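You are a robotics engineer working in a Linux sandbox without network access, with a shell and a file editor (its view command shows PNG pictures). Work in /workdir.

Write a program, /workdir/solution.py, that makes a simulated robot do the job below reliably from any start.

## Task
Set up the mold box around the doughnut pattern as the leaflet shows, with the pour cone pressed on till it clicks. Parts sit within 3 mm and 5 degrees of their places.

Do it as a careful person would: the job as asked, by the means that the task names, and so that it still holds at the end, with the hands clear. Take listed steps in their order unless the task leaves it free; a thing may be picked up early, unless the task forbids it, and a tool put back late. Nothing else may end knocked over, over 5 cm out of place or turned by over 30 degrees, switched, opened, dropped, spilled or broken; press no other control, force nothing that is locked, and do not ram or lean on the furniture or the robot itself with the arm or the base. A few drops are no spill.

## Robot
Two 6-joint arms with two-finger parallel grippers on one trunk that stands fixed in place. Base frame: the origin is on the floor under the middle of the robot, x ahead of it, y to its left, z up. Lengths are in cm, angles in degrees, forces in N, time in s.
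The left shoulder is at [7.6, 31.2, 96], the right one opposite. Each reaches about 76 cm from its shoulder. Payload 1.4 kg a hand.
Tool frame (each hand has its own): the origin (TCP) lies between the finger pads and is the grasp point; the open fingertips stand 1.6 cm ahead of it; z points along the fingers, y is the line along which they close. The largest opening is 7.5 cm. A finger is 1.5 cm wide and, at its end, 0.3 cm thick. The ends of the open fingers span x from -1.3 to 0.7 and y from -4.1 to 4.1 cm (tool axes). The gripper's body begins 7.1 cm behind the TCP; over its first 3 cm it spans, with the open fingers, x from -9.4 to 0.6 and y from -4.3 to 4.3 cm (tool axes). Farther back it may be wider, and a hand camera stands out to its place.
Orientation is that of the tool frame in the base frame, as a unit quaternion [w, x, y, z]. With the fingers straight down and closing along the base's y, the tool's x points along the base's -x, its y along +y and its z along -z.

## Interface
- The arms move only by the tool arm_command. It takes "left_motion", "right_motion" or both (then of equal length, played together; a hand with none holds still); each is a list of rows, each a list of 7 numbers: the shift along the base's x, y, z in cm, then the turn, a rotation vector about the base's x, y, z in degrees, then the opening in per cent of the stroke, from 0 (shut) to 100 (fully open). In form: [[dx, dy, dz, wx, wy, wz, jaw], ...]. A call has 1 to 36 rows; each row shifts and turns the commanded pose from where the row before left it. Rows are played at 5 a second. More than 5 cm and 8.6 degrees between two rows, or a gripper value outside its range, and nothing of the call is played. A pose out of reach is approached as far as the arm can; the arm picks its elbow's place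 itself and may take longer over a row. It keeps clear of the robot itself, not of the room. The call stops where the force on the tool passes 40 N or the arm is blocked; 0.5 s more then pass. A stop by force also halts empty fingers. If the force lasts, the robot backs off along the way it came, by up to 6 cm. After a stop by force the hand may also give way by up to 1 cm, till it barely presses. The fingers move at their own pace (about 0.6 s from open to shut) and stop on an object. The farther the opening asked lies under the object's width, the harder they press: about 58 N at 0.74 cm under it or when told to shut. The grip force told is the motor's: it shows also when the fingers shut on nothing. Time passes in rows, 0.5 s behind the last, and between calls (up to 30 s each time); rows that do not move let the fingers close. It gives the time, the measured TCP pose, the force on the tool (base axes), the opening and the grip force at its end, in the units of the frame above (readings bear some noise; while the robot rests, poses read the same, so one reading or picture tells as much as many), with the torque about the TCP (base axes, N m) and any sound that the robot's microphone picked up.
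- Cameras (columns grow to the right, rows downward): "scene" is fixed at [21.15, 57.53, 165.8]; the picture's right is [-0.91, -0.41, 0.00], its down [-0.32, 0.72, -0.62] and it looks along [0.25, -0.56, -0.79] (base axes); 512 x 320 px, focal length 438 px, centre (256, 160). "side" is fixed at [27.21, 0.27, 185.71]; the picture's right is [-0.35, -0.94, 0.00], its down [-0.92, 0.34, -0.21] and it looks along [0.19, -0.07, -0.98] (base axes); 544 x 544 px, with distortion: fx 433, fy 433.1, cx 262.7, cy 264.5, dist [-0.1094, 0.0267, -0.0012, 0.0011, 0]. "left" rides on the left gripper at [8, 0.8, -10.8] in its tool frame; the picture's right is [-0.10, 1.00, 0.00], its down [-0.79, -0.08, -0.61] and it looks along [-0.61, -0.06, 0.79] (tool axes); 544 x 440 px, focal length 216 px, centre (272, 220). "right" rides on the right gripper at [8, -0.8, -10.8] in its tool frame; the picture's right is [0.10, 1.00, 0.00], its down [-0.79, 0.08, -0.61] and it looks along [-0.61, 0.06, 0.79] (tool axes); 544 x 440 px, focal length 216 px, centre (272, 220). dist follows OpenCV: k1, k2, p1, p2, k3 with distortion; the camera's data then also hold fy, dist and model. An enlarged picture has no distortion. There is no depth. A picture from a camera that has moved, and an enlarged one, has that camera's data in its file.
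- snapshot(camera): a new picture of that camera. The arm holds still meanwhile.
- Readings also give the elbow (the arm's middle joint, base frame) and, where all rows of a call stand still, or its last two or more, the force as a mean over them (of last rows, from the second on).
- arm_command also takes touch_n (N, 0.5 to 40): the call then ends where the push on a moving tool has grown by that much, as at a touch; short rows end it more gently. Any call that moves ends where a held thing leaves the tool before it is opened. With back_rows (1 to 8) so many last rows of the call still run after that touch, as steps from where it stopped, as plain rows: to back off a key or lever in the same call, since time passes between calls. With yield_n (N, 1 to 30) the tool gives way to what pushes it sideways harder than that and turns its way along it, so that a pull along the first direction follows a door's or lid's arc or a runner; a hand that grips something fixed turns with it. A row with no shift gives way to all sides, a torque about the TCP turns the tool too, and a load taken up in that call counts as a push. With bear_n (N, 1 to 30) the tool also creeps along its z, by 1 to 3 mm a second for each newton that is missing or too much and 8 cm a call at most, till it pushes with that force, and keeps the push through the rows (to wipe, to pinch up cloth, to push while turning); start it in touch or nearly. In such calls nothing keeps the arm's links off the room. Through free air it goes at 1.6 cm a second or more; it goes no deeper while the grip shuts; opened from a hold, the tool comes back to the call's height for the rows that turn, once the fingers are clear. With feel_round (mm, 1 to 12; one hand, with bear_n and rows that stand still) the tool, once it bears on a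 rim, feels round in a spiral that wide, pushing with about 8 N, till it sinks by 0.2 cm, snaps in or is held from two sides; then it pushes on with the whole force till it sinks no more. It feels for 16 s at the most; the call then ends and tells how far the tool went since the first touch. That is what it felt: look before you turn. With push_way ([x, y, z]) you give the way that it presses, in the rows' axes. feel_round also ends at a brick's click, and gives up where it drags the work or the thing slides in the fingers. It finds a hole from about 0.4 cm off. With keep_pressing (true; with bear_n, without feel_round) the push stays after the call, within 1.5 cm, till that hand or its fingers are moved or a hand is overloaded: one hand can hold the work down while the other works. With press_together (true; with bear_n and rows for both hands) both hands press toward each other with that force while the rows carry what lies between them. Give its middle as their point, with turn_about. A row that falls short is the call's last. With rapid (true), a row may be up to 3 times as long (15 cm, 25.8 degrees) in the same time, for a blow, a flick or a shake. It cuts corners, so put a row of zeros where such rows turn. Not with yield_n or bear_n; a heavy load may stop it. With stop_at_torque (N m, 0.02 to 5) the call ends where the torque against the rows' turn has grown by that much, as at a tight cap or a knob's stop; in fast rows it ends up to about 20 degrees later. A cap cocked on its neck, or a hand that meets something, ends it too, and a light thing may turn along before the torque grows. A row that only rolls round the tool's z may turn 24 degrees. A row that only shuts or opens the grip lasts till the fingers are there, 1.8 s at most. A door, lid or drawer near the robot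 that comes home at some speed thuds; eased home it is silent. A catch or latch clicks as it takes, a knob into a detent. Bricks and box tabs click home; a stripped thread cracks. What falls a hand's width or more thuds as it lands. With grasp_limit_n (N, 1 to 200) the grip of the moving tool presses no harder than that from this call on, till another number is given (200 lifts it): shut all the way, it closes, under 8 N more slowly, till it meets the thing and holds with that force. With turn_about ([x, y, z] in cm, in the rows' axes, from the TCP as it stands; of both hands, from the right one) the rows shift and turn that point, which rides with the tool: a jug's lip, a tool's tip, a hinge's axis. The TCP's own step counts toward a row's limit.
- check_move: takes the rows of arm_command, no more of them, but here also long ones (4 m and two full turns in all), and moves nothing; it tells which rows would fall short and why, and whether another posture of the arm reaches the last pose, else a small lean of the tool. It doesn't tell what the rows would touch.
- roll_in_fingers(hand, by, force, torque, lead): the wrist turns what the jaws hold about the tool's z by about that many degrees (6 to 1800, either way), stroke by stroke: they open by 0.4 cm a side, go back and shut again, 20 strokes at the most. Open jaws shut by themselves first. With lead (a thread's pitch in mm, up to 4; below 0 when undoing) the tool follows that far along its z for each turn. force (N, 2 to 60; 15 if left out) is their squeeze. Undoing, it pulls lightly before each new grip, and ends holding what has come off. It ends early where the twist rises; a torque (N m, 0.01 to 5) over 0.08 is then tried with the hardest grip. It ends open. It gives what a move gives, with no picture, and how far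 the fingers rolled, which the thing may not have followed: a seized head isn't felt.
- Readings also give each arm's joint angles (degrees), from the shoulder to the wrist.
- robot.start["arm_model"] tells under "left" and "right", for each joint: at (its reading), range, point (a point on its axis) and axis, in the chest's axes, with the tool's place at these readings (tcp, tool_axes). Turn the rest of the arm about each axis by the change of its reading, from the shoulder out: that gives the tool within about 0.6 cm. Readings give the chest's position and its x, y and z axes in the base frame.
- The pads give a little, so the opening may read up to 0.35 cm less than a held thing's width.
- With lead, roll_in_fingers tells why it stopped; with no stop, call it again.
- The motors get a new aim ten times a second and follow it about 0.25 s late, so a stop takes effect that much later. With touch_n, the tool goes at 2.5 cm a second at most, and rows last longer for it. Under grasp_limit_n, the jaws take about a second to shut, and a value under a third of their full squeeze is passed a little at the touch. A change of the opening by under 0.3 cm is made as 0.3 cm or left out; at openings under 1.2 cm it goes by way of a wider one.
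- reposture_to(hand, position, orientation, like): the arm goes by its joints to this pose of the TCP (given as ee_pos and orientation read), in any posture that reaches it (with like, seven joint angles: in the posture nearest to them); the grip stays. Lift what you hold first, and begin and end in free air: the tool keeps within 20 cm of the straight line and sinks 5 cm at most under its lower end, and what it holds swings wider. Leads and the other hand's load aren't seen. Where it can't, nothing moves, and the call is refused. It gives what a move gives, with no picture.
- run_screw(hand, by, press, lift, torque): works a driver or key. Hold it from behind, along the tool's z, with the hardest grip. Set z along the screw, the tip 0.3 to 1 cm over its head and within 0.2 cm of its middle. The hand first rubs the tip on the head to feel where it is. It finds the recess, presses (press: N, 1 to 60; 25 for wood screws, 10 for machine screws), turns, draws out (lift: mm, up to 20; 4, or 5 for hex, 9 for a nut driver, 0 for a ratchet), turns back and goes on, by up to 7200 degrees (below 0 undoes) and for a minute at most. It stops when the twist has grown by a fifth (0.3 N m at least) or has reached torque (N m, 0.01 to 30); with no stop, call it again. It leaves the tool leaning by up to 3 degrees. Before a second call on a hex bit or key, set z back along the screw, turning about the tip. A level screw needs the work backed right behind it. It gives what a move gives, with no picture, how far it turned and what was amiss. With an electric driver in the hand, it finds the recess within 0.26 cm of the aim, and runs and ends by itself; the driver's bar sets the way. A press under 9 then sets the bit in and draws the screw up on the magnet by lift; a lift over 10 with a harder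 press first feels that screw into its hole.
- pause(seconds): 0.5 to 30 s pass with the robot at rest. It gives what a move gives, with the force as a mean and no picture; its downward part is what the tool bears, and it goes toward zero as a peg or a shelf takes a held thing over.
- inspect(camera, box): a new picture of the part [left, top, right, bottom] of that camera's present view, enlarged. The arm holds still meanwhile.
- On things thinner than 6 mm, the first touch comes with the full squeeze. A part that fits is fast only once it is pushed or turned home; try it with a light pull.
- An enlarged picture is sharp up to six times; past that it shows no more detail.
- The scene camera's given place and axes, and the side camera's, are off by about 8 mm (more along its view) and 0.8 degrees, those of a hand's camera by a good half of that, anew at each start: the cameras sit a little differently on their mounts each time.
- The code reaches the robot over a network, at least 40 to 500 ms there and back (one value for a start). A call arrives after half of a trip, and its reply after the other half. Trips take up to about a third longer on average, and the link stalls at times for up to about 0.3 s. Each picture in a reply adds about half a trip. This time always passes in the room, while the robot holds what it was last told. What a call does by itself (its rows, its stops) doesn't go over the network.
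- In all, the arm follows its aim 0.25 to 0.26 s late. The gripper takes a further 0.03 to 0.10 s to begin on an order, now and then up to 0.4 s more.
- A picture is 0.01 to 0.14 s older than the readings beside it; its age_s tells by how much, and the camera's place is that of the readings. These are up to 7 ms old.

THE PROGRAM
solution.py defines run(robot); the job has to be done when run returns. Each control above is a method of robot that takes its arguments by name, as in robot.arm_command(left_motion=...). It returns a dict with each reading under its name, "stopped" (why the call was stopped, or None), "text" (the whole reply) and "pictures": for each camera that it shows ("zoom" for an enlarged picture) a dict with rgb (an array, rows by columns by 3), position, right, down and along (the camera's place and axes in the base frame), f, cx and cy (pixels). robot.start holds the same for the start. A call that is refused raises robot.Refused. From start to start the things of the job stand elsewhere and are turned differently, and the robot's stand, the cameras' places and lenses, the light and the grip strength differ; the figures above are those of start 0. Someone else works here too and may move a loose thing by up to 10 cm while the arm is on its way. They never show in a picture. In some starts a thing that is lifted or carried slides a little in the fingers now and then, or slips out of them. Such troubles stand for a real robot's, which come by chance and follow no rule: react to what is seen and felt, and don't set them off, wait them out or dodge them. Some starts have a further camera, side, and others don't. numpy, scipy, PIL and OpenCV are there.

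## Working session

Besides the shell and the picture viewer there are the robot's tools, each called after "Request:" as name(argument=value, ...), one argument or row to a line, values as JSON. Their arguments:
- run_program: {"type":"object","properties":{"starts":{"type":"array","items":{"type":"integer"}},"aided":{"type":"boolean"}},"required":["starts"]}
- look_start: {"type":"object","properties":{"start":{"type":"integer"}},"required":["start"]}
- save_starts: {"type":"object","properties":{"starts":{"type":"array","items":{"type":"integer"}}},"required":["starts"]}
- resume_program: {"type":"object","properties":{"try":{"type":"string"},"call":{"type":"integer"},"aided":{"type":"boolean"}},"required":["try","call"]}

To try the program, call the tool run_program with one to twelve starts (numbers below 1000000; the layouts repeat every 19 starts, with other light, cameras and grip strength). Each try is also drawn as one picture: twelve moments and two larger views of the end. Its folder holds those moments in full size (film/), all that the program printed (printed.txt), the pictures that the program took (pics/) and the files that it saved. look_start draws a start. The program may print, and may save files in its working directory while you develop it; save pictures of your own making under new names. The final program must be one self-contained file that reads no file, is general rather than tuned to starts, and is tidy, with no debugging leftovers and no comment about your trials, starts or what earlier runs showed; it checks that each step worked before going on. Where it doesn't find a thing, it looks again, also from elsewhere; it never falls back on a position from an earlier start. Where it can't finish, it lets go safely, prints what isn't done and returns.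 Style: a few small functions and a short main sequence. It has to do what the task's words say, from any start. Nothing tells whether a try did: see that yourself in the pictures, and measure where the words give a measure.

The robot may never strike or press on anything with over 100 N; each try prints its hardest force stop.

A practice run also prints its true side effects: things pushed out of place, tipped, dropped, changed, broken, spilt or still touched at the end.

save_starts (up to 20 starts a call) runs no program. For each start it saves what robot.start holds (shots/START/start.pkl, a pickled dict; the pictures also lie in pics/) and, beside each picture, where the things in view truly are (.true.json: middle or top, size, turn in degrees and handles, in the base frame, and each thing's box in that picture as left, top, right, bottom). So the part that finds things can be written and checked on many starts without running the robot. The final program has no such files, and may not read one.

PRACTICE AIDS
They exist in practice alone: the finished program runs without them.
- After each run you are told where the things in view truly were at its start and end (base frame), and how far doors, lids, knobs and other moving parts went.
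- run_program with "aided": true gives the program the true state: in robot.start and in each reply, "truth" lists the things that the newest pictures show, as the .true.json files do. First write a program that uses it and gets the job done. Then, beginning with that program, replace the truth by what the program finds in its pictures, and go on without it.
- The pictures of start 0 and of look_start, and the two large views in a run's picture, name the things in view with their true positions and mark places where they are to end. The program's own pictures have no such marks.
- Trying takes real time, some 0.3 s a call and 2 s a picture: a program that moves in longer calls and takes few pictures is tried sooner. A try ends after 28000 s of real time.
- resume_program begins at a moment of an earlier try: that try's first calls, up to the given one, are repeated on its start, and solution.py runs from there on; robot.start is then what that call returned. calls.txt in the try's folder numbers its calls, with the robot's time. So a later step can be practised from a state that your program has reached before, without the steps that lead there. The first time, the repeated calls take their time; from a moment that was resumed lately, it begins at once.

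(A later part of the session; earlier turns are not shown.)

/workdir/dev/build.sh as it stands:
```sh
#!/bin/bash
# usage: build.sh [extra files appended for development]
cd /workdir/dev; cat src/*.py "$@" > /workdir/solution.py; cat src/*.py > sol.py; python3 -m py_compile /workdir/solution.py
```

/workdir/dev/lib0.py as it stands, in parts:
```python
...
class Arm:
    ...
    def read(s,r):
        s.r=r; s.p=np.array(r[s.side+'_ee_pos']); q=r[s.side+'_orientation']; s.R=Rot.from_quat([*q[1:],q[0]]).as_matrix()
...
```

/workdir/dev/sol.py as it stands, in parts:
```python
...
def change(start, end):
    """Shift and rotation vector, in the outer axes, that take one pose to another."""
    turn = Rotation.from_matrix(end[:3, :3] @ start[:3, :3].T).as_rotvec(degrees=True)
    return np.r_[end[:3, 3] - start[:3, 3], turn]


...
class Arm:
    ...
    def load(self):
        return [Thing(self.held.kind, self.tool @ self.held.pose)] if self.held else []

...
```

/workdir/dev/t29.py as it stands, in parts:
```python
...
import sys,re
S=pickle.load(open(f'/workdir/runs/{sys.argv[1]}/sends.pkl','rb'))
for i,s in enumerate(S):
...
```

```bash
cd /workdir/dev; sed -n 1,14p src/80_handling.py; cat t40.py; ls /workdir/runs/068_start119 /workdir/runs/068_start119/pics | head -30; ls /workdir/runs/068_start119/pics | wc -l; sed -n 395,402p /workdir/runs/068_start119/calls.txt | cut -c1-400
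```

```text
# ---------------------------------------------------------------- choosing and taking parts

SQUEEZE = {"doughnut": 5, "cone": 200, "post": 200, "panel": 200}
PUSH = {"doughnut": 2, "cone": 4, "post": 4, "panel": 1.5}
STARTED = {"doughnut": (0.55, 0.55, 1.6), "cone": (0.5, 0.5, 0.75),    # how far off its seat a part
           "post": (0.5, 0.5, 0.9), "panel": (0.8, 0.5, 5.2)}          # is once it is on its way in
ASIDES = [(0, 0), (0.2, 0.1), (0, 0), (-0.2, -0.1), (0.2, -0.2), (-0.2, 0.2),
          (0.4, 0.2), (-0.4, -0.2), (0, 0)]
RESTS = {"doughnut": [(0 * Y, [0])],             # ways to rest on the table: a turn and its yaws
         "cone": [(0 * Y, [0]), (78.7 * Y, range(0, 360, 45))],
         "post": [(0 * Y, [-20, 20]), (90 * Y, range(0, 180, 30))],
         "panel": [(90 * X, range(0, 180, 45))]}
ON_EDGE = [pose(turn=Z * angle) @ pose([11, y, 2], Y * 105) @ pose(-Z * HEIGHT["doughnut"] / 2)
           for angle in (0, 90, 180, 270) for y in (-3, 0, 3)]    # the doughnut, beside the plate
# the pictures just before given calls: t40.py run:call[:count] ...
import sys,glob,os
sys.path.insert(0,'/workdir'); from mont import mont
F=[]
for a in sys.argv[1:]:
    run,n,*c=a.split(':'); n=int(n); c=int(c[0]) if c else 2
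    calls=[l.split() for l in open(f'/workdir/runs/{run}/calls.txt')]
    k=sum(x[-1] in('snapshot','inspect') for x in calls[:n])
    files=sorted(glob.glob(f'/workdir/runs/{run}/pics/*.png'),key=lambda f:int(os.path.basename(f).split('_')[0]))
    files=[f for f in files if not os.path.basename(f).startswith('000')]
    F+=files[k-c:k]
print([f[14:] for f in F]); mont(F,'/workdir/pics/a.png',4,float(os.environ.get('S',.65)))
/workdir/runs/068_start119:
calls.txt
ck_177.pkl
ck_209.pkl
ck_240.pkl
ck_271.pkl
ck_304.pkl
ck_336.pkl
ck_372.pkl
ck_471.pkl
ck_510.pkl
ck_542.pkl
ck_88.pkl
ck_s578.pkl
ck_s96.pkl
ck_t94.pkl
film
film.png
fits
log.txt
pics
printed.txt
replies.txt
sends.pkl
solution.py

/workdir/runs/068_start119/pics:
000_left.json
000_left.png
000_right.json
312
395 1110.1 s arm_command
396 1118.1 s arm_command
397 1123.2 s arm_command
398 1125.8 s arm_command
399 1127.3 s arm_command
400 1130.8 s arm_command
401 1131.0 s snapshot
402 1131.4 s inspect
```

```bash
cd /workdir/dev; S=0.75 python3 t40.py 068_start119:391:2 068_start119:402:2 068_start119:433:2 068_start119:456:2; grep -n "^#* *39[6-8]\b" /workdir/runs/068_start119/replies.txt | head; head -c 600 /workdir/runs/068_start119/replies.txt
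```

```text
['068_start119/pics/442_left.png', '068_start119/pics/443_zoom.png', '068_start119/pics/454_left.png', '068_start119/pics/455_zoom.png', '068_start119/pics/486_left.png', '068_start119/pics/487_zoom.png', '068_start119/pics/510_left.png', '068_start119/pics/511_zoom.png']
--- 1 arm_command
clock: 3.2
left_ee_pos: [25.62, 46.84, 100.25]
left_orientation: [-0.003, -0.001, 1.0, 0.003]
left_ft_force: [0.3, 0.0, -0.2]
left_mean force: [-0.28, -0.16, -0.23]
left_wrist_torque: [-0.01, 0.02, -0.01]
left_finger_gap: 7.5
left_gripper_force: 0.1
left_joint angles: [-34.7, 4.7, 0.0, 94.7, 80.6, 90.5, -34.6]
left_elbow: [9.41, 32.41, 122.29]
right_ee_pos: [28.98, -41.12, 100.96]
right_orientation: [0.114, -0.454, 0.882, 0.057]
right_ft_force: [1.6, -2.6, 1.7]
right_mean force: [1.48, -1.55, 0.99]
right_wrist_torque: [-0.04, -0.03, -0.04]
right_finger_gap: 7.5
right_gripper_
```

View /workdir/pics/a.png

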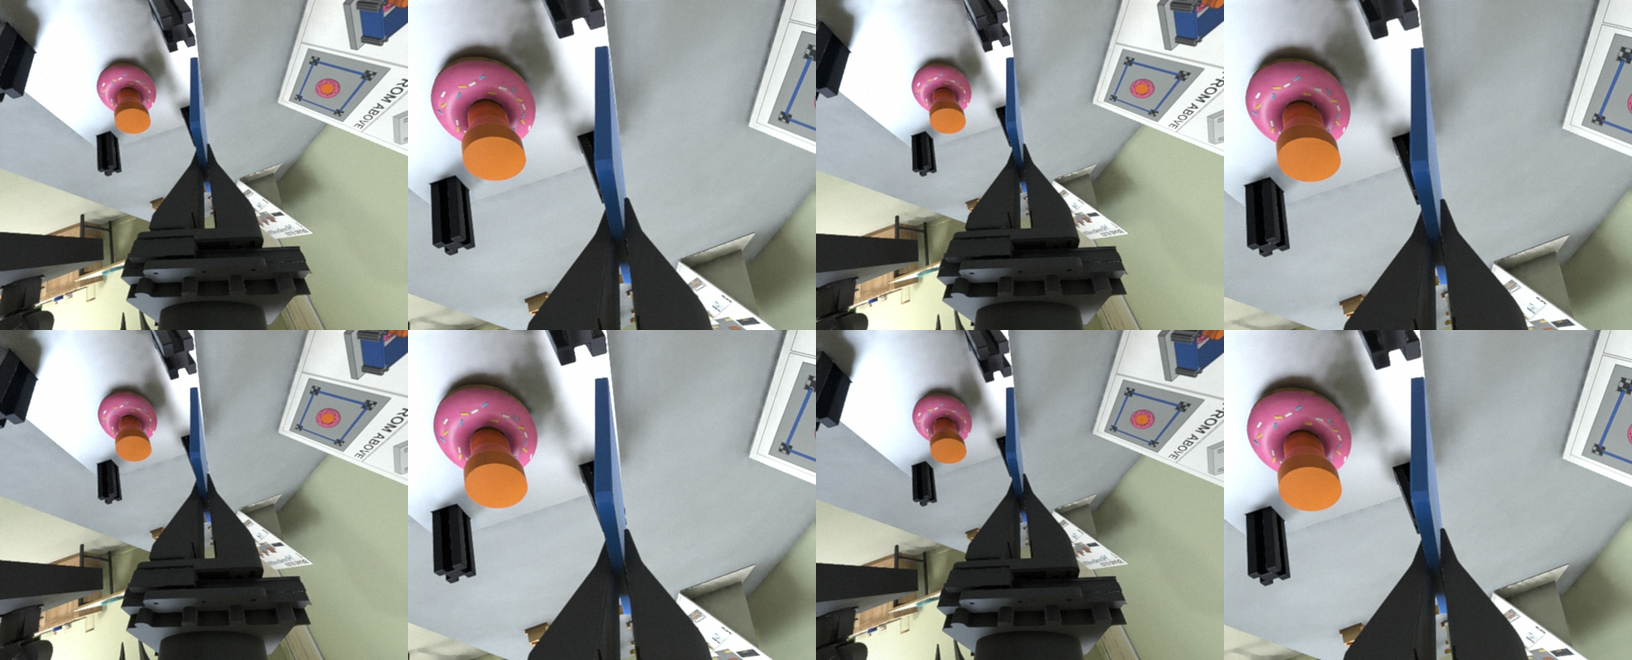

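```bash
cd /workdir/dev; cat m14.py; cat ck.sh; cat m1.py; cat m2.py | head -80
```

```text
def truth_now(arm,tag):
    r=arm.robot.r.snapshot(camera='scene'); T=r['truth']; T=T['things'] if isinstance(T,dict) else T
    b=BENCH[0]; posts=np.array([t['centre'] for t in T if t['name']=='corner post'])
    if len(posts)==4: DBG['posts']=posts
    posts=DBG.get('posts')
    if posts is None: return log('   no posts',[t['name'] for t in T])
    c=posts.mean(0); z=(posts-c)@[1,1j,0]; yaw=np.degrees(np.angle(-(z**4).sum()))/4
    P=pose([c[0],c[1],76.2],Z*yaw); h=arm.load[0]; hb=inv(b.plate.pose)@h.pose; mb=apply(inv(b.plate.pose),h.middle)
    pan=[t for t in T if t['name']=='mold panel']; t=min(pan,key=lambda t:norm(apply(inv(P),t['centre'])-mb))
    log('   TRUTH',tag,'believed',mb.round(2),'zaxis',hb[:3,2].round(3),'yaw %.1f'%yaw_of(hb),'true',apply(inv(P),t['centre']).round(2),'yaw',t['yaw']-yaw,{k:v for k,v in t.items() if k not in('centre','name','box','yaw')},'posts',apply(inv(P),posts)[:,:2].round(2).tolist() if tag=='aim' else '')
BENCH=[None]; _ta=take_aim
def take_aim(b,arm,frame):
    BENCH[0]=b; _ta(b,arm,frame); truth_now(arm,'aim'); DBG['aims']=DBG.get('aims',0)+1
    if DBG['aims']>3: raise SystemExit
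_g=Arm.guide
def guide(s,*st,**k):
    if len(st)>3: truth_now(s,'start')
    r=_g(s,*st,**k)
    if len(st)>3: truth_now(s,'entered')
    return r
Arm.guide=guide
_run2=run
def run(robot):
    global SKIP
    class L(list):
        def append(s,x): pass
    SKIP=L(); _run2(robot)
#!/bin/bash
# usage: ck.sh run:name ... -> blob.py
echo "BLOBS=[" > /workdir/dev/blob.py
for a in "$@"; do r=${a%:*}; n=${a#*:}
echo "('$n','$(base64 -w0 /workdir/runs/$r/ck_$n.pkl)')," >> /workdir/dev/blob.py
python3 -c "import pickle;print('$r call',pickle.load(open('/workdir/runs/$r/ck_$n.pkl','rb'))['n'])"
done
echo "]" >> /workdir/dev/blob.py
_advance=advance
def advance(b,kind):
    checkpoint(b,'%d'%b.arms[0].robot.n)
    try: _advance(b,kind)
    except Trouble as e:
        print('#%d'%b.arms[0].robot.n,end=' '); log('TROUBLE',b.arms[0].robot.n,e); checkpoint(b,'t%d'%b.arms[0].robot.n); raise
_survey=Bench.survey; SKIP=[]
def survey(b):
    if SKIP: SKIP.pop(); return
    DBG['surveys']=DBG.get('surveys',0)+1
    if DBG['surveys']>DBG.get('max',6): raise SystemExit
    if b.surveys: checkpoint(b,'s%d'%b.arms[0].robot.n)
    _survey(b); log('  merits',MERITS); MERITS.clear(); log('survey',len(b.loose),len(b.mounted),[(t.kind,t.middle.round(1),round(tilt_of(t.pose))) for t in b.loose if 1<tilt_of(t.pose)<179])
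Bench.survey=survey
_Bench=Bench; _run=run
def run(robot):
    global Bench
    robot=Proxy(robot)
    if 'BLOBS' in globals():
        import base64
        def gap(item):
            d=pickle.loads(base64.b64decode(item[1])); return sum(norm(a['reading'][:3,3]-robot.start[a['side']+'_ee_pos']) for a in d['arms'])
        BLOBNAME,BLOB=min(BLOBS,key=gap)
        b,x=restore(robot,BLOB); Bench=lambda r:b
        if not BLOBNAME.startswith(('t','s')): SKIP.append(1)
        for a in b.arms: a.sag=np.clip(a.sag,-2.5,2.5); a.reply=robot.start
        if BLOBNAME.startswith('t'): clear_hands(b)
    try: _run(robot)
    except SystemExit: print('dev stop')

MERITS=[]; _confirm=confirm
def confirm(g,*a):
    import sys
    r=_confirm(g,*a)
    if 'survey' in (sys._getframe(1).f_code.co_name,sys._getframe(2).f_code.co_name) and sys._getframe(1).f_code.co_name not in('find_rack','find_parts'): MERITS.append(round(float(r[0]),2))
    return r
def showplan(p):
    if p.cost>99: return 'NONE'
    return f"{p.arm.side[0]}{p.cost:.1f} t{180-tilt_of(p.grip):.0f} a{p.grip[0,3]:.0f} h{yaw_of(p.start@p.grip@pose(turn=Y*180)):.0f}>{yaw_of(p.goal@p.grip@pose(turn=Y*180)):.0f} {p.start[:2,3].round(0)}>{p.goal[:2,3].round(0)}"+(' L%.0f'%tilt_of(p.last) if tilt_of(p.last)>1 else '')+('' if p.stages else ' RELAY')
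_choose=choose
def choose(b,kind):
    r=_choose(b,kind); log('#%d'%b.arms[0].robot.n,kind,showplan(r[1])); return r
_enter=enter
def enter(arm,seat,stages):
    r=_enter(arm,seat,stages); o=offset_from(arm,seat); k=arm.held.kind
    if True: log('  entered',o,(abs(o)<STARTED[k]).all())
    return r
_let_go=let_go
def let_go(arm):
    if arm.held: log('  letgo z %.2f'%arm.load[0].place[2])
    _let_go(arm)
_sighting=sighting
def sighting(b,arm,part,spread):
    r=_sighting(b,arm,part,spread); log('  seated' if spread[0]<.3 else '  seen',None if r is None else ((r.middle-part.middle).round(2),'%.2f'%r.support)); return r
_align=Bench.align
def align(b,arm,picture,doubt=0.3):
    t=arm.tool; r=_align(b,arm,picture,doubt)
    import sys; who=sys._getframe(1).f_code.co_name
    if who!='sighting' or not r: log('    align',who,doubt,r and change(t,arm.tool).round(1))
    return r
Bench.align=align
```

```bash
cd /workdir/dev; sed -i "s/if DBG\['aims'\]>3/if DBG['aims']>6/" m14.py; ./ck.sh 068_start119:372; ./build.sh debug.py m2.py blob.py m1.py m14.py; grep -n "def log" -A6 debug.py
```

```text
068_start119 call 372
70:def log(*a):
71-    print(*a,file=open('log.txt','a'))
72-    if DBG.get('loud'): print(*a)
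```

Request:
resume_program(
  try="068_start119",
  call=372,
  aided=true,
)

```text
start 119: the program ran to its end; ended at 1959 s after 336 calls; force stops 0; side effects: none; picture: runs/069_start119/film.png
truly, at the start (base frame, cm): doughnut pattern middle [37.6, -14.9, 74.9], turned 162.0 degrees; corner post middle [57.3, -29.2, 77.5], turned -46.0 degrees; corner post middle [60.7, -3.4, 77.5], turned 61.0 degrees; corner post middle [44.5, -26.1, 77.5], turned -128.0 degrees; corner post middle [46.2, -12.4, 77.5], turned -135.0 degrees; mold panel middle [58.9, 26.4, 77.3], turned -14.0 degrees; mold panel middle [58.0, 22.9, 77.3], turned -14.0 degrees; mold panel middle [57.1, 19.4, 77.3], turned -14.0 degrees; mold panel middle [56.3, 15.9, 77.3], turned -14.0 degrees; pour cone middle [46.2, -18.6, 75.8], turned 137.0 degrees; letter c block middle [36.8, -48.5, 75.6], turned -90.0 degrees; letter a block middle [36.8, -41.0, 75.6], turned -90.0 degrees; display sign middle [44.8, 56.2, 83.5], turned 180.0 degrees; letter t block middle [45.3, -48.5, 75.6], turned -90.0 degrees; letter m block middle [45.3, -41.0, 75.6], turned -90.0 degrees; sign rest middle [44.8, 56.5, 75.0], turned -90.0 degrees
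truly, at the end (base frame, cm): doughnut pattern middle [47.7, 0.7, 77.1], turned -166.0 degrees; corner post middle [53.6, -5.5, 78.3], turned -1.0 degrees; corner post middle [41.6, -5.3, 78.3], turned -1.0 degrees; corner post middle [41.8, 6.7, 78.3], turned -92.0 degrees; corner post middle [53.8, 6.5, 78.3], turned -91.0 degrees; mold panel middle [41.6, 0.6, 79.0], turned -91.0 degrees; mold panel middle [47.9, 6.6, 79.0], turned -1.0 degrees; mold panel middle [47.7, -5.4, 79.0], turned 0.0 degrees; mold panel middle [53.6, 0.5, 79.0], turned -91.0 degrees; pour cone middle [47.7, 0.6, 79.8], turned 95.0 degrees; display sign middle [44.8, 56.2, 83.5], turned 180.0 degrees; letter a block middle [36.8, -41.0, 75.6], turned -90.0 degrees; letter c block middle [36.8, -48.5, 75.6], turned -90.0 degrees; letter m block middle [45.3, -41.0, 75.6], turned -90.0 degrees; sign rest middle [44.8, 56.5, 75.0], turned -90.0 degrees; letter t block middle [45.3, -48.5, 75.6], turned -90.0 degrees
The mold box is set up.
```

```bash
cd /workdir; cat runs/069_start119/log.txt | cut -c1-260
```

```text
  merits []
survey 4 6 []
#454 panel l0.8 t30 a0 h-12>-88 [57. 14.]>[55. -2.]
  seen (array([ 0.18, -0.15, -0.02]), '0.91')
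  seen (array([ 0.03, -0.03, -0.04]), '0.89')
    align set_in 0.3 [-0.4  0.2 -0.1  0.4  0.2  0.1]
    align take_aim 0.12 [ 0.1 -0.1 -0.  -0.  -0.1 -0. ]
   TRUTH aim believed [ 5.5   0.09 10.27] zaxis [-0.3  -0.    0.95] yaw -90.0 true [ 5.5  0.1 10.2] yaw -90.0 {'size': [10.9, 0.5, 5.6], 'tilt': 17, 'foot_top_z': [83.7, 89.2]} posts [[6.0, -6.0], [-6.0, -6.0], [-6.0, 6.0], [6.0, 6.0]]
   TRUTH start believed [5.44 0.05 8.87] zaxis [-0.29 -0.    0.96] yaw -89.9 true [5.4 0.  8.9] yaw -90.0 {'size': [10.9, 0.5, 5.6], 'tilt': 17, 'foot_top_z': [82.4, 87.9]} posts 
   TRUTH entered believed [6.19 0.13 7.37] zaxis [-0.01 -0.01  1.  ] yaw -90.0 true [5.65 0.26 7.4 ] yaw -90.12187881996398 {'size': [10.9, 0.5, 5.6], 'tilt': 1, 'foot_top_z': [80.7, 86.5]} posts 
  entered [-0.16  0.22  4.57] True
  letgo z 76.06
  seated (array([ 0.03,  0.01, -0.03]), '0.95')
#491 panel l0.5 t25 a0 h-12>2 [58. 18.]>[49. -8.]
  seen (array([ 0.15, -0.15, -0.01]), '0.91')
  seen (array([ 0.  , -0.  ,  0.01]), '0.88')
    align set_in 0.3 [-0.4  0.  -0.3  0.1  0.5 -0.2]
    align take_aim 0.12 [ 0.2  0.1 -0.   0.1 -0.1 -0. ]
   TRUTH aim believed [ 0.1  -5.48 10.29] zaxis [-0.    0.29  0.96] yaw -0.1 true [ 0.1 -5.5 10.3] yaw 0.0 {'size': [10.9, 0.5, 5.6], 'tilt': 17, 'foot_top_z': [83.7, 89.3]} posts [[6.0, -6.0], [-6.0, -6.0], [-6.0, 6.0], [6.0, 6.0]]
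   TRUTH start believed [ 0.05 -5.53  8.94] zaxis [-0.    0.29  0.96] yaw -0.1 true [ 0.1 -5.4  9. ] yaw 0.0 {'size': [10.9, 0.5, 5.6], 'tilt': 17, 'foot_top_z': [82.5, 88.0]} posts 
   TRUTH entered believed [-0.26 -5.91  7.7 ] zaxis [ 0.01 -0.    1.  ] yaw 0.2 true [-0.35 -5.73  7.8 ] yaw 0.23873103381850314 {'size': [10.9, 0.5, 5.6], 'tilt': 0, 'foot_top_z': [81.1, 86.8]} posts 
  entered [-0.28  0.1   4.9 ] True
    align take_aim 0.12 [ 0.1 -0.1  0.1 -0.  -0.2  0. ]
   TRUTH aim believed [ 0.06 -5.51 10.41] zaxis [-0.    0.29  0.96] yaw 0.3 true [ 0.14 -5.5  10.4 ] yaw 0.9588860008728589 {'size': [10.9, 0.5, 5.6], 'tilt': 17, 'foot_top_z': [83.9, 89.4]} posts [[5.95, -6.0], [-5.95, -6.0], [-5.95, 6.0], [5.95, 6.0]]
   TRUTH start believed [ 0.3  -5.61  9.03] zaxis [-0.    0.29  0.96] yaw 0.1 true [ 0.44 -5.49  9.1 ] yaw 0.9588860008728589 {'size': [10.9, 0.5, 5.6], 'tilt': 17, 'foot_top_z': [82.5, 88.0]} posts 
   TRUTH entered believed [-0.19 -5.98  7.35] zaxis [ 0.02 -0.    1.  ] yaw -0.2 true [-0.19 -5.83  7.3 ] yaw 1.0785831336803335 {'size': [10.9, 0.5, 5.6], 'tilt': 1, 'foot_top_z': [80.6, 86.4]} posts 
  entered [-0.44  0.12  4.55] True
  letgo z 76.16
  seated (array([ 0.01, -0.02,  0.06]), '0.81')
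#542 panel l0.4 t25 a0 h-12>2 [58. 21.]>[49.  4.]
  seen (array([ 0.12, -0.22, -0.1 ]), '0.92')
  seen (array([ 0.01, -0.  , -0.06]), '0.90')
    align set_in 0.3 [-0.2 -0.1 -0.2  0.1 -0.   0. ]
    align take_aim 0.12 [ 0.1  0.   0.  -0.  -0.1  0. ]
   TRUTH aim believed [-0.11  6.45 10.4 ] zaxis [0.   0.3  0.95] yaw -0.1 true [-0.06  6.4  10.3 ] yaw -0.04515874497811678 {'size': [10.9, 0.5, 5.6], 'tilt': 17, 'foot_top_z': [83.7, 89.3]} posts [[6.05, -6.0], [-6.05, -6.0], [-5.95, 6.0], [5.95, 6.0]]
   TRUTH start believed [0.04 6.45 9.  ] zaxis [-0.    0.29  0.96] yaw -0.1 true [0.14 6.6  8.9 ] yaw -0.04515874497811678 {'size': [10.9, 0.5, 5.6], 'tilt': 17, 'foot_top_z': [82.4, 87.9]} posts 
   TRUTH entered believed [-0.32  6.11  7.58] zaxis [ 0.01 -0.01  1.  ] yaw -0.0 true [-0.21  6.15  7.5 ] yaw -0.17384117838271385 {'size': [10.9, 0.5, 5.6], 'tilt': 1, 'foot_top_z': [80.8, 86.6]} posts 
  entered [-0.36  0.14  4.78] True
  letgo z 76.27
  seated (array([0.01, 0.04, 0.06]), '0.77')
#576 panel l0.4 t25 a0 h-12>-88 [59. 25.]>[43. -2.]
    align sighting 0.3 False
  seen (array([-0.06, -0.28, -0.2 ]), '0.86')
    align sighting 0.3 False
  seen (array([0.01, 0.11, 0.02]), '0.88')
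    align set_in 0.3 [-0.1  0.3 -0.3  0.7  0.4  0.8]
    align take_aim 0.12 [ 0.2 -0.1  0.   0.  -0.2 -0.1]
   TRUTH aim believed [-5.5   0.07 10.23] zaxis [ 0.29 -0.    0.96] yaw -90.2 true [-5.45  0.11 10.1 ] yaw -90.04907091696286 {'size': [10.9, 0.5, 5.6], 'tilt': 17, 'foot_top_z': [83.6, 89.1]} posts [[6.05, -6.0], [-6.05, -6.0], [-6.05, 6.0], [6.05, 6.0]]
   TRUTH start believed [-5.47 -0.02  8.95] zaxis [ 0.3  -0.    0.95] yaw -90.0 true [-5.45 -0.09  9.  ] yaw -90.04907091696286 {'size': [10.9, 0.5, 5.6], 'tilt': 17, 'foot_top_z': [82.4, 87.9]} posts 
   TRUTH entered believed [-6.37  0.28  7.51] zaxis [ 0.01 -0.01  1.  ] yaw -89.9 true [-6.05 -0.    7.4 ] yaw -90.04907091696286 {'size': [10.9, 0.5, 5.6], 'tilt': 1, 'foot_top_z': [80.8, 86.5]} posts 
  entered [-0.31 -0.4   4.71] True
  letgo z 76.24
  seated (array([-0.07, -0.05,  0.09]), '0.93')
  merits [0.92, 0.9, 0.87, 0.76]
survey 0 10 []
```

```bash
cd /workdir; python3 - <<'E'
import re
t=open('runs/068_start119/replies.txt').read().split('--- ')
for b in t:
    n=b.split(' ')[0]
    if n in('395','396','397','398','416','417','427','428','429','438','439','440','461','462'):
        L=[l for l in b.split('\n') if not l.startswith(('right_','chest','clock','left_elbow','left_finger','left_gripper','stops so'))]
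        print(' | '.join(L)[:900]); print()
E
```

```text
395 arm_command | left_ee_pos: [52.4, -1.21, 88.87] | left_orientation: [0.306, 0.683, 0.662, -0.044] | left_ft_force: [-2.0, 1.2, 0.2] | left_mean force: [-2.07, 1.34, -0.43] | left_wrist_torque: [-0.01, -0.01, 0.03] | left_joint angles: [34.1, 41.8, 0.0, 73.7, 30.1, 78.4, -54.1] | left joints allow a turn about the tool's z of: [60.0, -180.0] | 

396 arm_command | left_ee_pos: [51.83, -1.03, 87.47] | left_orientation: [0.295, 0.683, 0.666, -0.046] | left_ft_force: [6.4, -2.8, -0.4] | left_wrist_torque: [0.01, -0.01, -0.04] | left_joint angles: [34.3, 42.2, 0.0, 75.7, 28.9, 78.5, -53.8] | left joints allow a turn about the tool's z of: [60.0, -170.0] | 

397 arm_command | left_ee_pos: [53.85, -1.11, 86.34] | left_orientation: [0.213, 0.679, 0.69, -0.135] | left_ft_force: [2.7, -1.9, -2.4] | left_wrist_torque: [-0.14, -0.13, -0.01] | left_joint angles: [30.5, 63.1, 0.0, 36.3, 59.6, 69.3, -54.7] | left joints allow a turn about the tool's z of: [60.0, -10.0] | 

398 arm_command | left_ee_pos: [53.11, -0.69, 87.55] | left_orientation: [0.193, 0.679, 0.694, -0.14] | left_ft_force: [5.4, -3.4, 0.9] | left_wrist_torque: [0.06, 0.02, 0.0] | left_joint angles: [30.5, 65.2, 0.0, 28.8, 67.3, 69.3, -54.8] | left joints allow a turn about the tool's z of: [60.0, -10.0] | stopped in row 7 (left hand): the force on the tool passed its limit at 40 N (the readings are from after the stop); the commanded pose is now the measured one | 

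416 arm_command | left_ee_pos: [51.79, -1.17, 87.53] | left_orientation: [0.299, 0.683, 0.665, -0.049] | left_ft_force: [-2.6, 2.1, -1.8] | left_wrist_torque: [0.0, -0.07, -0.01] | left_joint angles: [34.3, 42.0, 0.0, 76.2, 28.4, 78.2, -53.6] | left joints allow a turn about the tool's z of: [60.0, -170.0] | 

417 arm_command | left_ee_pos: [54.17, -1.28, 86.99] | left_orientation: [0.221, 0.679, 0.688, -0.134] | left_ft_force: [-5.0, 2.1, -2.2] | left_wrist_torque: [-0.08, -0.12, 0.02] | left_joint angles: [30.5, 63.1, 0.0, 35.0, 59.8, 69.3, -54.6] | left joints allow a turn about the tool's z of: [60.0, -10.0] | 

427 arm_command | left_ee_pos: [51.83, -1.18, 87.45] | left_orientation: [0.296, 0.683, 0.666, -0.048] | left_ft_force: [0.5, 1.3, -2.6] | left_wrist_torque: [-0.06, -0.05, -0.09] | left_joint angles: [34.3, 42.5, 0.0, 75.5, 28.8, 78.3, -53.6] | left joints allow a turn about the tool's z of: [60.0, -170.0] | 

428 arm_command | left_ee_pos: [54.76, -1.72, 87.48] | left_orientation: [0.232, 0.68, 0.684, -0.128] | left_ft_force: [-2.7, 1.6, 0.0] | left_wrist_torque: [-0.07, -0.15, 0.14] | left_joint angles: [30.6, 64.2, 0.0, 32.2, 60.1, 69.6, -54.7] | left joints allow a turn about the tool's z of: [60.0, -10.0] | 

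429 arm_command | left_ee_pos: [55.05, -1.8, 88.99] | left_orientation: [0.243, 0.682, 0.679, -0.123] | left_ft_force: [6.2, -3.1, -0.3] | left_wrist_torque: [0.03, 0.04, 0.02] | left_joint angles: [30.6, 64.4, 0.0, 28.7, 62.2, 69.8, -55.2] | left joints allow a turn about the tool's z of: [60.0, 0.0] | stopped in row 7 (left hand): the force on the tool passed its limit at 40 N (the readings are from after the stop); the commanded pose is now the measured one | 

438 arm_command | left_ee_pos: [51.99, -0.87, 87.66] | left_orientation: [0.299, 0.681, 0.667, -0.05] | left_ft_force: [-4.7, 2.5, -1.7] | left_wrist_torque: [-0.07, -0.05, 0.03] | left_joint angles: [33.9, 42.0, 0.0, 75.9, 28.7, 78.0, -53.8] | left joints allow a turn about the tool's z of: [60.0, -170.0] | 

439 arm_command | left_ee_pos: [54.85, -1.61, 87.15] | left_orientation: [0.233, 0.678, 0.684, -0.133] | left_ft_force: [-4.7, 3.0, -2.1] | left_wrist_torque: [-0.16, -0.24, 0.09] | left_joint angles: [30.3, 64.1, 0.0, 33.2, 59.3, 68.8, -54.8] | left joints allow a turn about the tool's z of: [60.0, -10.0] | 

440 arm_command | left_ee_pos: [54.68, -1.51, 86.66] | left_orientation: [0.223, 0.679, 0.686, -0.138] | left_ft_force: [-4.0, 2.9, -5.0] | left_wrist_torque: [-0.04, -0.03, 0.02] | left_joint angles: [30.3, 66.4, 0.0, 29.5, 62.0, 68.7, -54.9] | left joints allow a turn about the tool's z of: [60.0, -10.0] | stopped in row 8 (left hand): the force on the tool passed its limit at 40 N (the readings are from after the stop); the commanded pose is now the measured one | 

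461 arm_command | left_ee_pos: [51.74, -0.98, 87.52] | left_orientation: [0.3, 0.683, 0.665, -0.045] | left_ft_force: [1.8, -0.7, 0.0] | left_wrist_torque: [-0.03, -0.04, -0.08] | left_joint angles: [34.3, 41.5, 0.0, 77.2, 27.7, 78.6, -53.8] | left joints allow a turn about the tool's z of: [60.0, -170.0] | 

462 arm_command | left_ee_pos: [53.55, -0.87, 86.74] | left_orientation: [0.212, 0.679, 0.69, -0.137] | left_ft_force: [-5.2, 1.7, -2.8] | left_wrist_torque: [-0.1, -0.08, 0.01] | left_joint angles: [30.4, 61.7, 0.0, 38.0, 59.4, 69.0, -54.8] | left joints allow a turn about the tool's z of: [60.0, -20.0] | 
```

```bash
cd /workdir/dev; cat t51.py; grep -n "sends" -B8 -A8 debug.py | head -70
```

```text
import pickle,sys,numpy as np,re
from sol import *
np.set_printoptions(precision=2,suppress=True,linewidth=200)
for r in sys.argv[1:]:
    S=pickle.load(open(f'/workdir/runs/{r}/sends.pkl','rb'))
    T=[b for b in open(f'/workdir/runs/{r}/replies.txt').read().split('--- ')[1:]]
    halts=[int(b.split()[0]) for b in T if 'out of reach' in b or 'stopped' in b.lower()]
    print(r,'halts',halts[:3],len(halts))
    for side in('left','right'):
        D=np.array([change(x[2],x[3]) for x in S if x[0]==side and x[3][2,3]>86])
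        n=len(D)//4
        print('  ',side,*[np.median(D[k*n:(k+1)*n],0).round(1) for k in range(4)])
50-    if 'vacated' not in d: b.mounted=[t.moved(b.plate.pose) for t in b.mounted]
51-    for f in d['arms']:
52-        a=Arm.__new__(Arm); a.sag=np.zeros(6); a.held=None; a.clicked=False; a.__dict__.update(f); a.robot=robot; a.held=a.held and Thing(*a.held); b.arms.append(a)
53-    return b,d['extra']
54-def tail(arm):
55-    return ' '.join(l for l in arm.reply['text'].split('\n') if not l.startswith(('left','right','chest','clock')))[:330]
56-_send=Arm.send; SENDS=[]
57-def send(s,*a,**k):
58:    r=_send(s,*a,**k); SENDS.append((s.side,s.base,s.aim,s.reading,s.reply[s.side+'_ft_force'],np.array(s.reply[s.side+'_wrist_torque']),s.reply[s.side+'_joint angles'],s.sag.copy())); pickle.dump(SENDS,open('sends.pkl','wb')); return r
59-Arm.send=send
60-
61-_best_fit=best_fit
62-def best_fit(picture,thing,spread,others,pivot=None):
63-    was=DBG['on']; DBG['on']=False; r=_best_fit(picture,thing,spread,others,pivot); DBG['on']=was
64-    DBG['n']+=1; os.makedirs('fits',exist_ok=True); name='fits/%03d_%s'%(DBG['n'],thing.kind)
65-    im=overlay(picture,[r],others); cv2.putText(im,'%d %s %.2f %d'%(DBG['n'],thing.kind,r.support,r.count),(4,18),0,0.6,(255,255,0),2); cv2.imwrite(name+'.jpg',im[...,::-1],[1,90])
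66-    P=thing.pose if pivot is None else pivot; d=change(np.eye(4),inv(P)@r.pose@inv(thing.pose)@P)
```

```bash
cd /workdir/dev; cat > t60.py <<'E'
import pickle,sys,numpy as np
from sol import *
np.set_printoptions(precision=2,suppress=True,linewidth=220)
S=pickle.load(open(f'/workdir/runs/{sys.argv[1]}/sends.pkl','rb'))
for i,x in enumerate(S):
    p=x[3][:3,3]
    if x[0]=='left' and 51<p[0]<55.5 and -2<p[1]<1 and p[2]>84:
        print(i,p,'reading-aim',change(x[2],x[3]).round(1),'sag',x[7].round(1),'elbow',x[6][3])
E
python3 t60.py 068_start119 | tail -62
```

```text
291 [51.17  0.62 94.11] reading-aim [-0.1  0.1 -0.2 -0.1  0.4  0.2] sag [0. 0. 0. 0. 0. 0.] elbow 72.1
292 [51.29  0.59 94.38] reading-aim [ 0.1  0.   0.  -0.1  0.3  0.2] sag [0. 0. 0. 0. 0. 0.] elbow 71.3
293 [52.32 -1.05 89.92] reading-aim [-0.1 -0.1 -0.  -0.2  0.2 -0.3] sag [0. 0. 0. 0. 0. 0.] elbow 72.8
294 [52.32 -1.04 89.84] reading-aim [-0.1 -0.1 -0.1  0.1  0.3 -0.2] sag [0. 0. 0. 0. 0. 0.] elbow 72.7
295 [52.22 -1.05 88.89] reading-aim [-0.2  0.1  0.1  0.1  0.2 -0.3] sag [ 0.  -0.1  0.2 -0.3 -0.1 -0.1] elbow 74.5
296 [52.36 -1.13 88.79] reading-aim [-0.  -0.   0.  -0.3 -0.1 -0.1] sag [ 0.  -0.1  0.2 -0.3 -0.1 -0.1] elbow 74.8
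297 [52.24 -1.11 88.47] reading-aim [-0.1  0.  -0.2 -0.1  0.1 -0.4] sag [-0.   0.2 -0.3  0.2 -0.2 -0. ] elbow 74.6
298 [52.4  -1.21 88.87] reading-aim [-0.  -0.   0.  -0.2 -0.  -0.3] sag [-0.1  0.2 -0.6  0.4 -0.4 -0.2] elbow 73.7
299 [53.85 -1.11 86.34] reading-aim [ 1.1 -0.5 -0.2 -1.2 -3.1 -0.4] sag [-0.1  0.1 -0.2  0.2 -0.3 -0.2] elbow 36.3
300 [53.11 -0.69 87.55] reading-aim [0. 0. 0. 0. 0. 0.] sag [-0.1  0.1 -0.2  0.2 -0.3 -0.2] elbow 28.8
301 [52.16 -1.05 89.58] reading-aim [-0.1  0.1 -0.4  0.6  0.9 -0.2] sag [-0.1  0.1 -0.2  0.2 -0.3 -0.2] elbow 71.6
302 [52.39 -1.08 89.94] reading-aim [ 0.1  0.  -0.   0.1 -0.2 -0.2] sag [-0.1  0.1 -0.2  0.2 -0.3 -0.2] elbow 72.6
303 [52.32 -0.93 88.94] reading-aim [ 0.2  0.1  0.2  0.2 -0.4  0.1] sag [-0.1  0.  -0.1  0.2 -0.  -0.3] elbow 74.6
304 [52.44 -1.09 89.01] reading-aim [ 0.3 -0.1  0.3 -0.4 -0.6 -0.1] sag [-0.1  0.  -0.1  0.2 -0.  -0.3] elbow 74.7
305 [52.28 -0.95 88.75] reading-aim [ 0.3 -0.   0.3 -0.5 -0.7 -0.1] sag [-0.1  0.   0.2  0.3 -0.1 -0.2] elbow 75.0
306 [53.82 -1.1  86.89] reading-aim [ 1.4 -0.7  0.5 -1.5 -4.1 -1. ] sag [-0.2  0.2  0.   0.6 -0.2 -0.2] elbow 36.2
307 [53.53 -0.99 88.43] reading-aim [ 0.1  0.  -0.  -0.1 -0.5 -0.4] sag [-0.2  0.2  0.   0.6 -0.2 -0.2] elbow 31.7
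308 [51.96 -0.95 89.31] reading-aim [-0.1  0.1 -0.4  0.6  0.7 -0.4] sag [-0.2  0.2  0.   0.6 -0.2 -0.2] elbow 71.7
309 [52.2  -1.16 89.83] reading-aim [ 0.2 -0.1  0.1 -0.1 -0.6 -0.2] sag [-0.2  0.2  0.   0.6 -0.2 -0.2] elbow 72.6
310 [52.31 -1.11 90.14] reading-aim [ 0.2 -0.   0.3 -0.3 -0.6 -0.2] sag [-0.   0.  -0.   0.5  0.  -0.3] elbow 72.5
311 [52.14 -1.02 88.68] reading-aim [ 0.1  0.1  0.3 -0.3 -0.2 -0.1] sag [-0.1  0.1  0.1  0.4 -0.1 -0.3] elbow 74.6
312 [52.3  -1.22 88.71] reading-aim [ 0.2 -0.1  0.3 -0.2 -0.6 -0.1] sag [-0.1  0.1  0.1  0.4 -0.1 -0.3] elbow 74.2
313 [54.17 -1.28 86.99] reading-aim [ 1.7 -0.7  0.7 -1.7 -4.5 -0.3] sag [-0.   0.1  0.2  0.3  0.1 -0.2] elbow 35.0
314 [54.21 -1.2  88.79] reading-aim [ 0.3 -0.   0.3 -0.3 -0.9 -0. ] sag [-0.   0.1  0.2  0.3  0.1 -0.2] elbow 29.4
315 [51.95 -0.86 89.26] reading-aim [-0.1  0.2 -0.4  0.5  1.  -0.4] sag [-0.   0.1  0.2  0.3  0.1 -0.2] elbow 72.1
316 [52.17 -1.08 89.69] reading-aim [ 0.1 -0.   0.  -0.1 -0.2 -0.1] sag [-0.   0.1  0.2  0.3  0.1 -0.2] elbow 72.7
317 [52.32 -1.12 90.13] reading-aim [ 0.2 -0.   0.3 -0.4 -0.6 -0.1] sag [-0.  -0.1  0.1  0.2 -0.1 -0.2] elbow 72.9
318 [52.24 -1.13 89.97] reading-aim [ 0.2 -0.   0.2 -0.4 -0.4 -0.2] sag [-0.1  0.2 -0.1  0.5 -0.1 -0.1] elbow 72.4
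319 [52.38 -1.35 88.84] reading-aim [ 0.1 -0.1  0.4 -0.4 -0.6 -0.3] sag [-0.1  0.2 -0.   0.4 -0.2 -0.2] elbow 73.4
320 [52.41 -1.32 88.59] reading-aim [ 0.1 -0.1  0.2 -0.3 -0.5 -0.1] sag [-0.1  0.2 -0.   0.4 -0.2 -0.2] elbow 73.5
321 [54.76 -1.72 87.48] reading-aim [ 2.1 -1.   1.1 -2.4 -5.8 -0.4] sag [-0.1  0.2 -0.2  0.5 -0.1 -0.2] elbow 32.2
322 [55.05 -1.8  88.99] reading-aim [0. 0. 0. 0. 0. 0.] sag [-0.1  0.2 -0.2  0.5 -0.1 -0.2] elbow 28.7
323 [51.91 -1.04 89.19] reading-aim [-0.2 -0.  -0.5  0.6  0.9 -0.4] sag [-0.1  0.2 -0.2  0.5 -0.1 -0.2] elbow 72.0
324 [52.23 -1.1  89.93] reading-aim [ 0.1 -0.1  0.2 -0.2 -0.1  0. ] sag [-0.1  0.2 -0.2  0.5 -0.1 -0.2] elbow 72.0
325 [52.5  -0.99 88.7 ] reading-aim [ 0.1 -0.1  0.3  0.1  0.1  0.3] sag [ 0.   0.   0.3  0.1 -0.   0. ] elbow 73.2
326 [52.53 -0.96 88.46] reading-aim [ 0.1 -0.1  0.1 -0.2 -0.1 -0.1] sag [ 0.   0.   0.3  0.1 -0.   0. ] elbow 73.9
327 [52.6  -0.92 88.71] reading-aim [ 0.2 -0.1  0.2 -0.2 -0.2 -0.1] sag [-0.  -0.1  0.3  0.  -0.1 -0.1] elbow 73.8
328 [52.55 -0.97 88.63] reading-aim [ 0.2 -0.1  0.2 -0.1 -0.  -0.1] sag [-0.1 -0.2  0.6 -0.2 -0.1 -0.2] elbow 73.7
329 [54.85 -1.61 87.15] reading-aim [ 2.  -1.2  0.9 -2.6 -5.1 -0.3] sag [-0.1 -0.3  1.  -0.6 -0.2 -0.1] elbow 33.2
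330 [54.68 -1.51 86.66] reading-aim [0. 0. 0. 0. 0. 0.] sag [-0.1 -0.3  1.  -0.6 -0.2 -0.1] elbow 29.5
331 [51.77 -0.85 89.85] reading-aim [-0.3  0.2  0.2  0.7  1.  -0.2] sag [-0.1 -0.3  1.  -0.6 -0.2 -0.1] elbow 72.5
332 [52.13 -1.08 90.47] reading-aim [ 0.  -0.   0.8 -0.2 -0.6  0.1] sag [-0.1 -0.3  1.  -0.6 -0.2 -0.1] elbow 73.4
333 [52.13 -1.01 90.24] reading-aim [-0.1  0.1  0.8 -0.  -0.4  0. ] sag [ 0.   0.2  0.5 -0.4  0.1  0. ] elbow 73.0
334 [52.29 -1.09 90.05] reading-aim [-0.   0.1  0.8 -0.1 -0.5  0. ] sag [ 0.   0.7  0.3 -0.6  0.2 -0. ] elbow 72.8
335 [52.01 -1.32 88.63] reading-aim [-0.1  0.1  0.8  0.1 -0.4 -0.3] sag [-0.   0.8  0.2 -0.7  0.2 -0.1] elbow 74.8
336 [52.04 -1.37 88.35] reading-aim [-0.1  0.   0.6 -0.  -0.4 -0.1] sag [-0.   0.8  0.2 -0.7  0.2 -0.1] elbow 75.2
337 [52.18 -1.29 88.54] reading-aim [-0.   0.1  0.6  0.  -0.2 -0.1] sag [ 0.1  0.9 -0.2 -0.2  0.2 -0.1] elbow 74.1
338 [53.69 -1.11 86.84] reading-aim [ 1.1 -0.2  1.  -0.9 -3.4 -0.4] sag [-0.   0.7  0.1 -0.6  0.1 -0.2] elbow 36.7
339 [53.92 -1.19 88.81] reading-aim [ 0.2 -0.   0.9 -0.4 -1.1 -0.1] sag [-0.   0.7  0.1 -0.6  0.1 -0.2] elbow 31.2
340 [52.02 -0.93 89.2 ] reading-aim [-0.4  0.3 -0.1  1.   1.1 -0.1] sag [-0.   0.7  0.1 -0.6  0.1 -0.2] elbow 71.9
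341 [52.29 -1.08 89.88] reading-aim [-0.1  0.1  0.6  0.2 -0.3  0.1] sag [-0.   0.7  0.1 -0.6  0.1 -0.2] elbow 72.7
342 [51.97 -0.78 88.37] reading-aim [-0.2  0.1  0.4  0.5 -0.1  0.4] sag [ 0.   0.7  0.1 -0.7  0.3 -0.1] elbow 76.0
343 [52.2  -0.89 88.75] reading-aim [ 0.   0.   0.7 -0.1 -0.5  0.1] sag [ 0.   0.7  0.1 -0.7  0.3 -0.1] elbow 75.6
344 [52.25 -0.81 88.75] reading-aim [ 0.1  0.1  0.9 -0.2 -0.6 -0.1] sag [ 0.   0.7  0.2 -0.6  0.3  0. ] elbow 75.5
345 [52.04 -0.8  88.52] reading-aim [ 0.   0.1  0.8 -0.3 -0.5 -0. ] sag [-0.1  0.8  0.3 -0.6  0.1 -0.2] elbow 76.1
346 [53.55 -0.87 86.74] reading-aim [ 1.  -0.5  1.1 -1.3 -3.5 -0.3] sag [-0.1  1.  -0.1 -0.3 -0.  -0.1] elbow 38.0
347 [53.62 -1.06 85.62] reading-aim [ 0.7 -0.3  0.9 -1.  -2.2 -0.2] sag [-0.1  1.  -0.1 -0.3 -0.  -0.1] elbow 39.6
348 [53.57 -1.16 84.36] reading-aim [ 0.6 -0.3  0.9 -1.  -2.1 -0.2] sag [-0.1  1.  -0.1 -0.3 -0.  -0.1] elbow 42.1
353 [53.53 -1.45 86.1 ] reading-aim [ 0.2 -0.   0.9 -0.5 -1.  -0.2] sag [-0.1  1.  -0.1 -0.3 -0.  -0.1] elbow 39.4
```

```bash
cd /workdir/dev; ./build.sh; cd ..; wc solution.py; grep -nE "open\(|pickle|DBG|truth|imwrite|log\(|sleep|import " solution.py; grep -n "print(" solution.py; awk 'length>100' solution.py | wc -l; python3 -m pyflakes solution.py 2>&1 | head; cp solution.py dev/final_a.py
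```

```text
 1656 10071 78335 solution.py
7:import itertools
8:from collections import namedtuple
10:import cv2
11:import numpy as np
12:from numpy.linalg import inv, norm
13:from scipy.optimize import least_squares
14:from scipy.spatial import ConvexHull
15:from scipy.spatial.transform import Rotation
1628:        print("Setback: %s." % trouble)
1656:    print("Not done. Still to be set: %s." % left if left else "The mold box is set up.")
0
python3.13: No module named pyflakes
```

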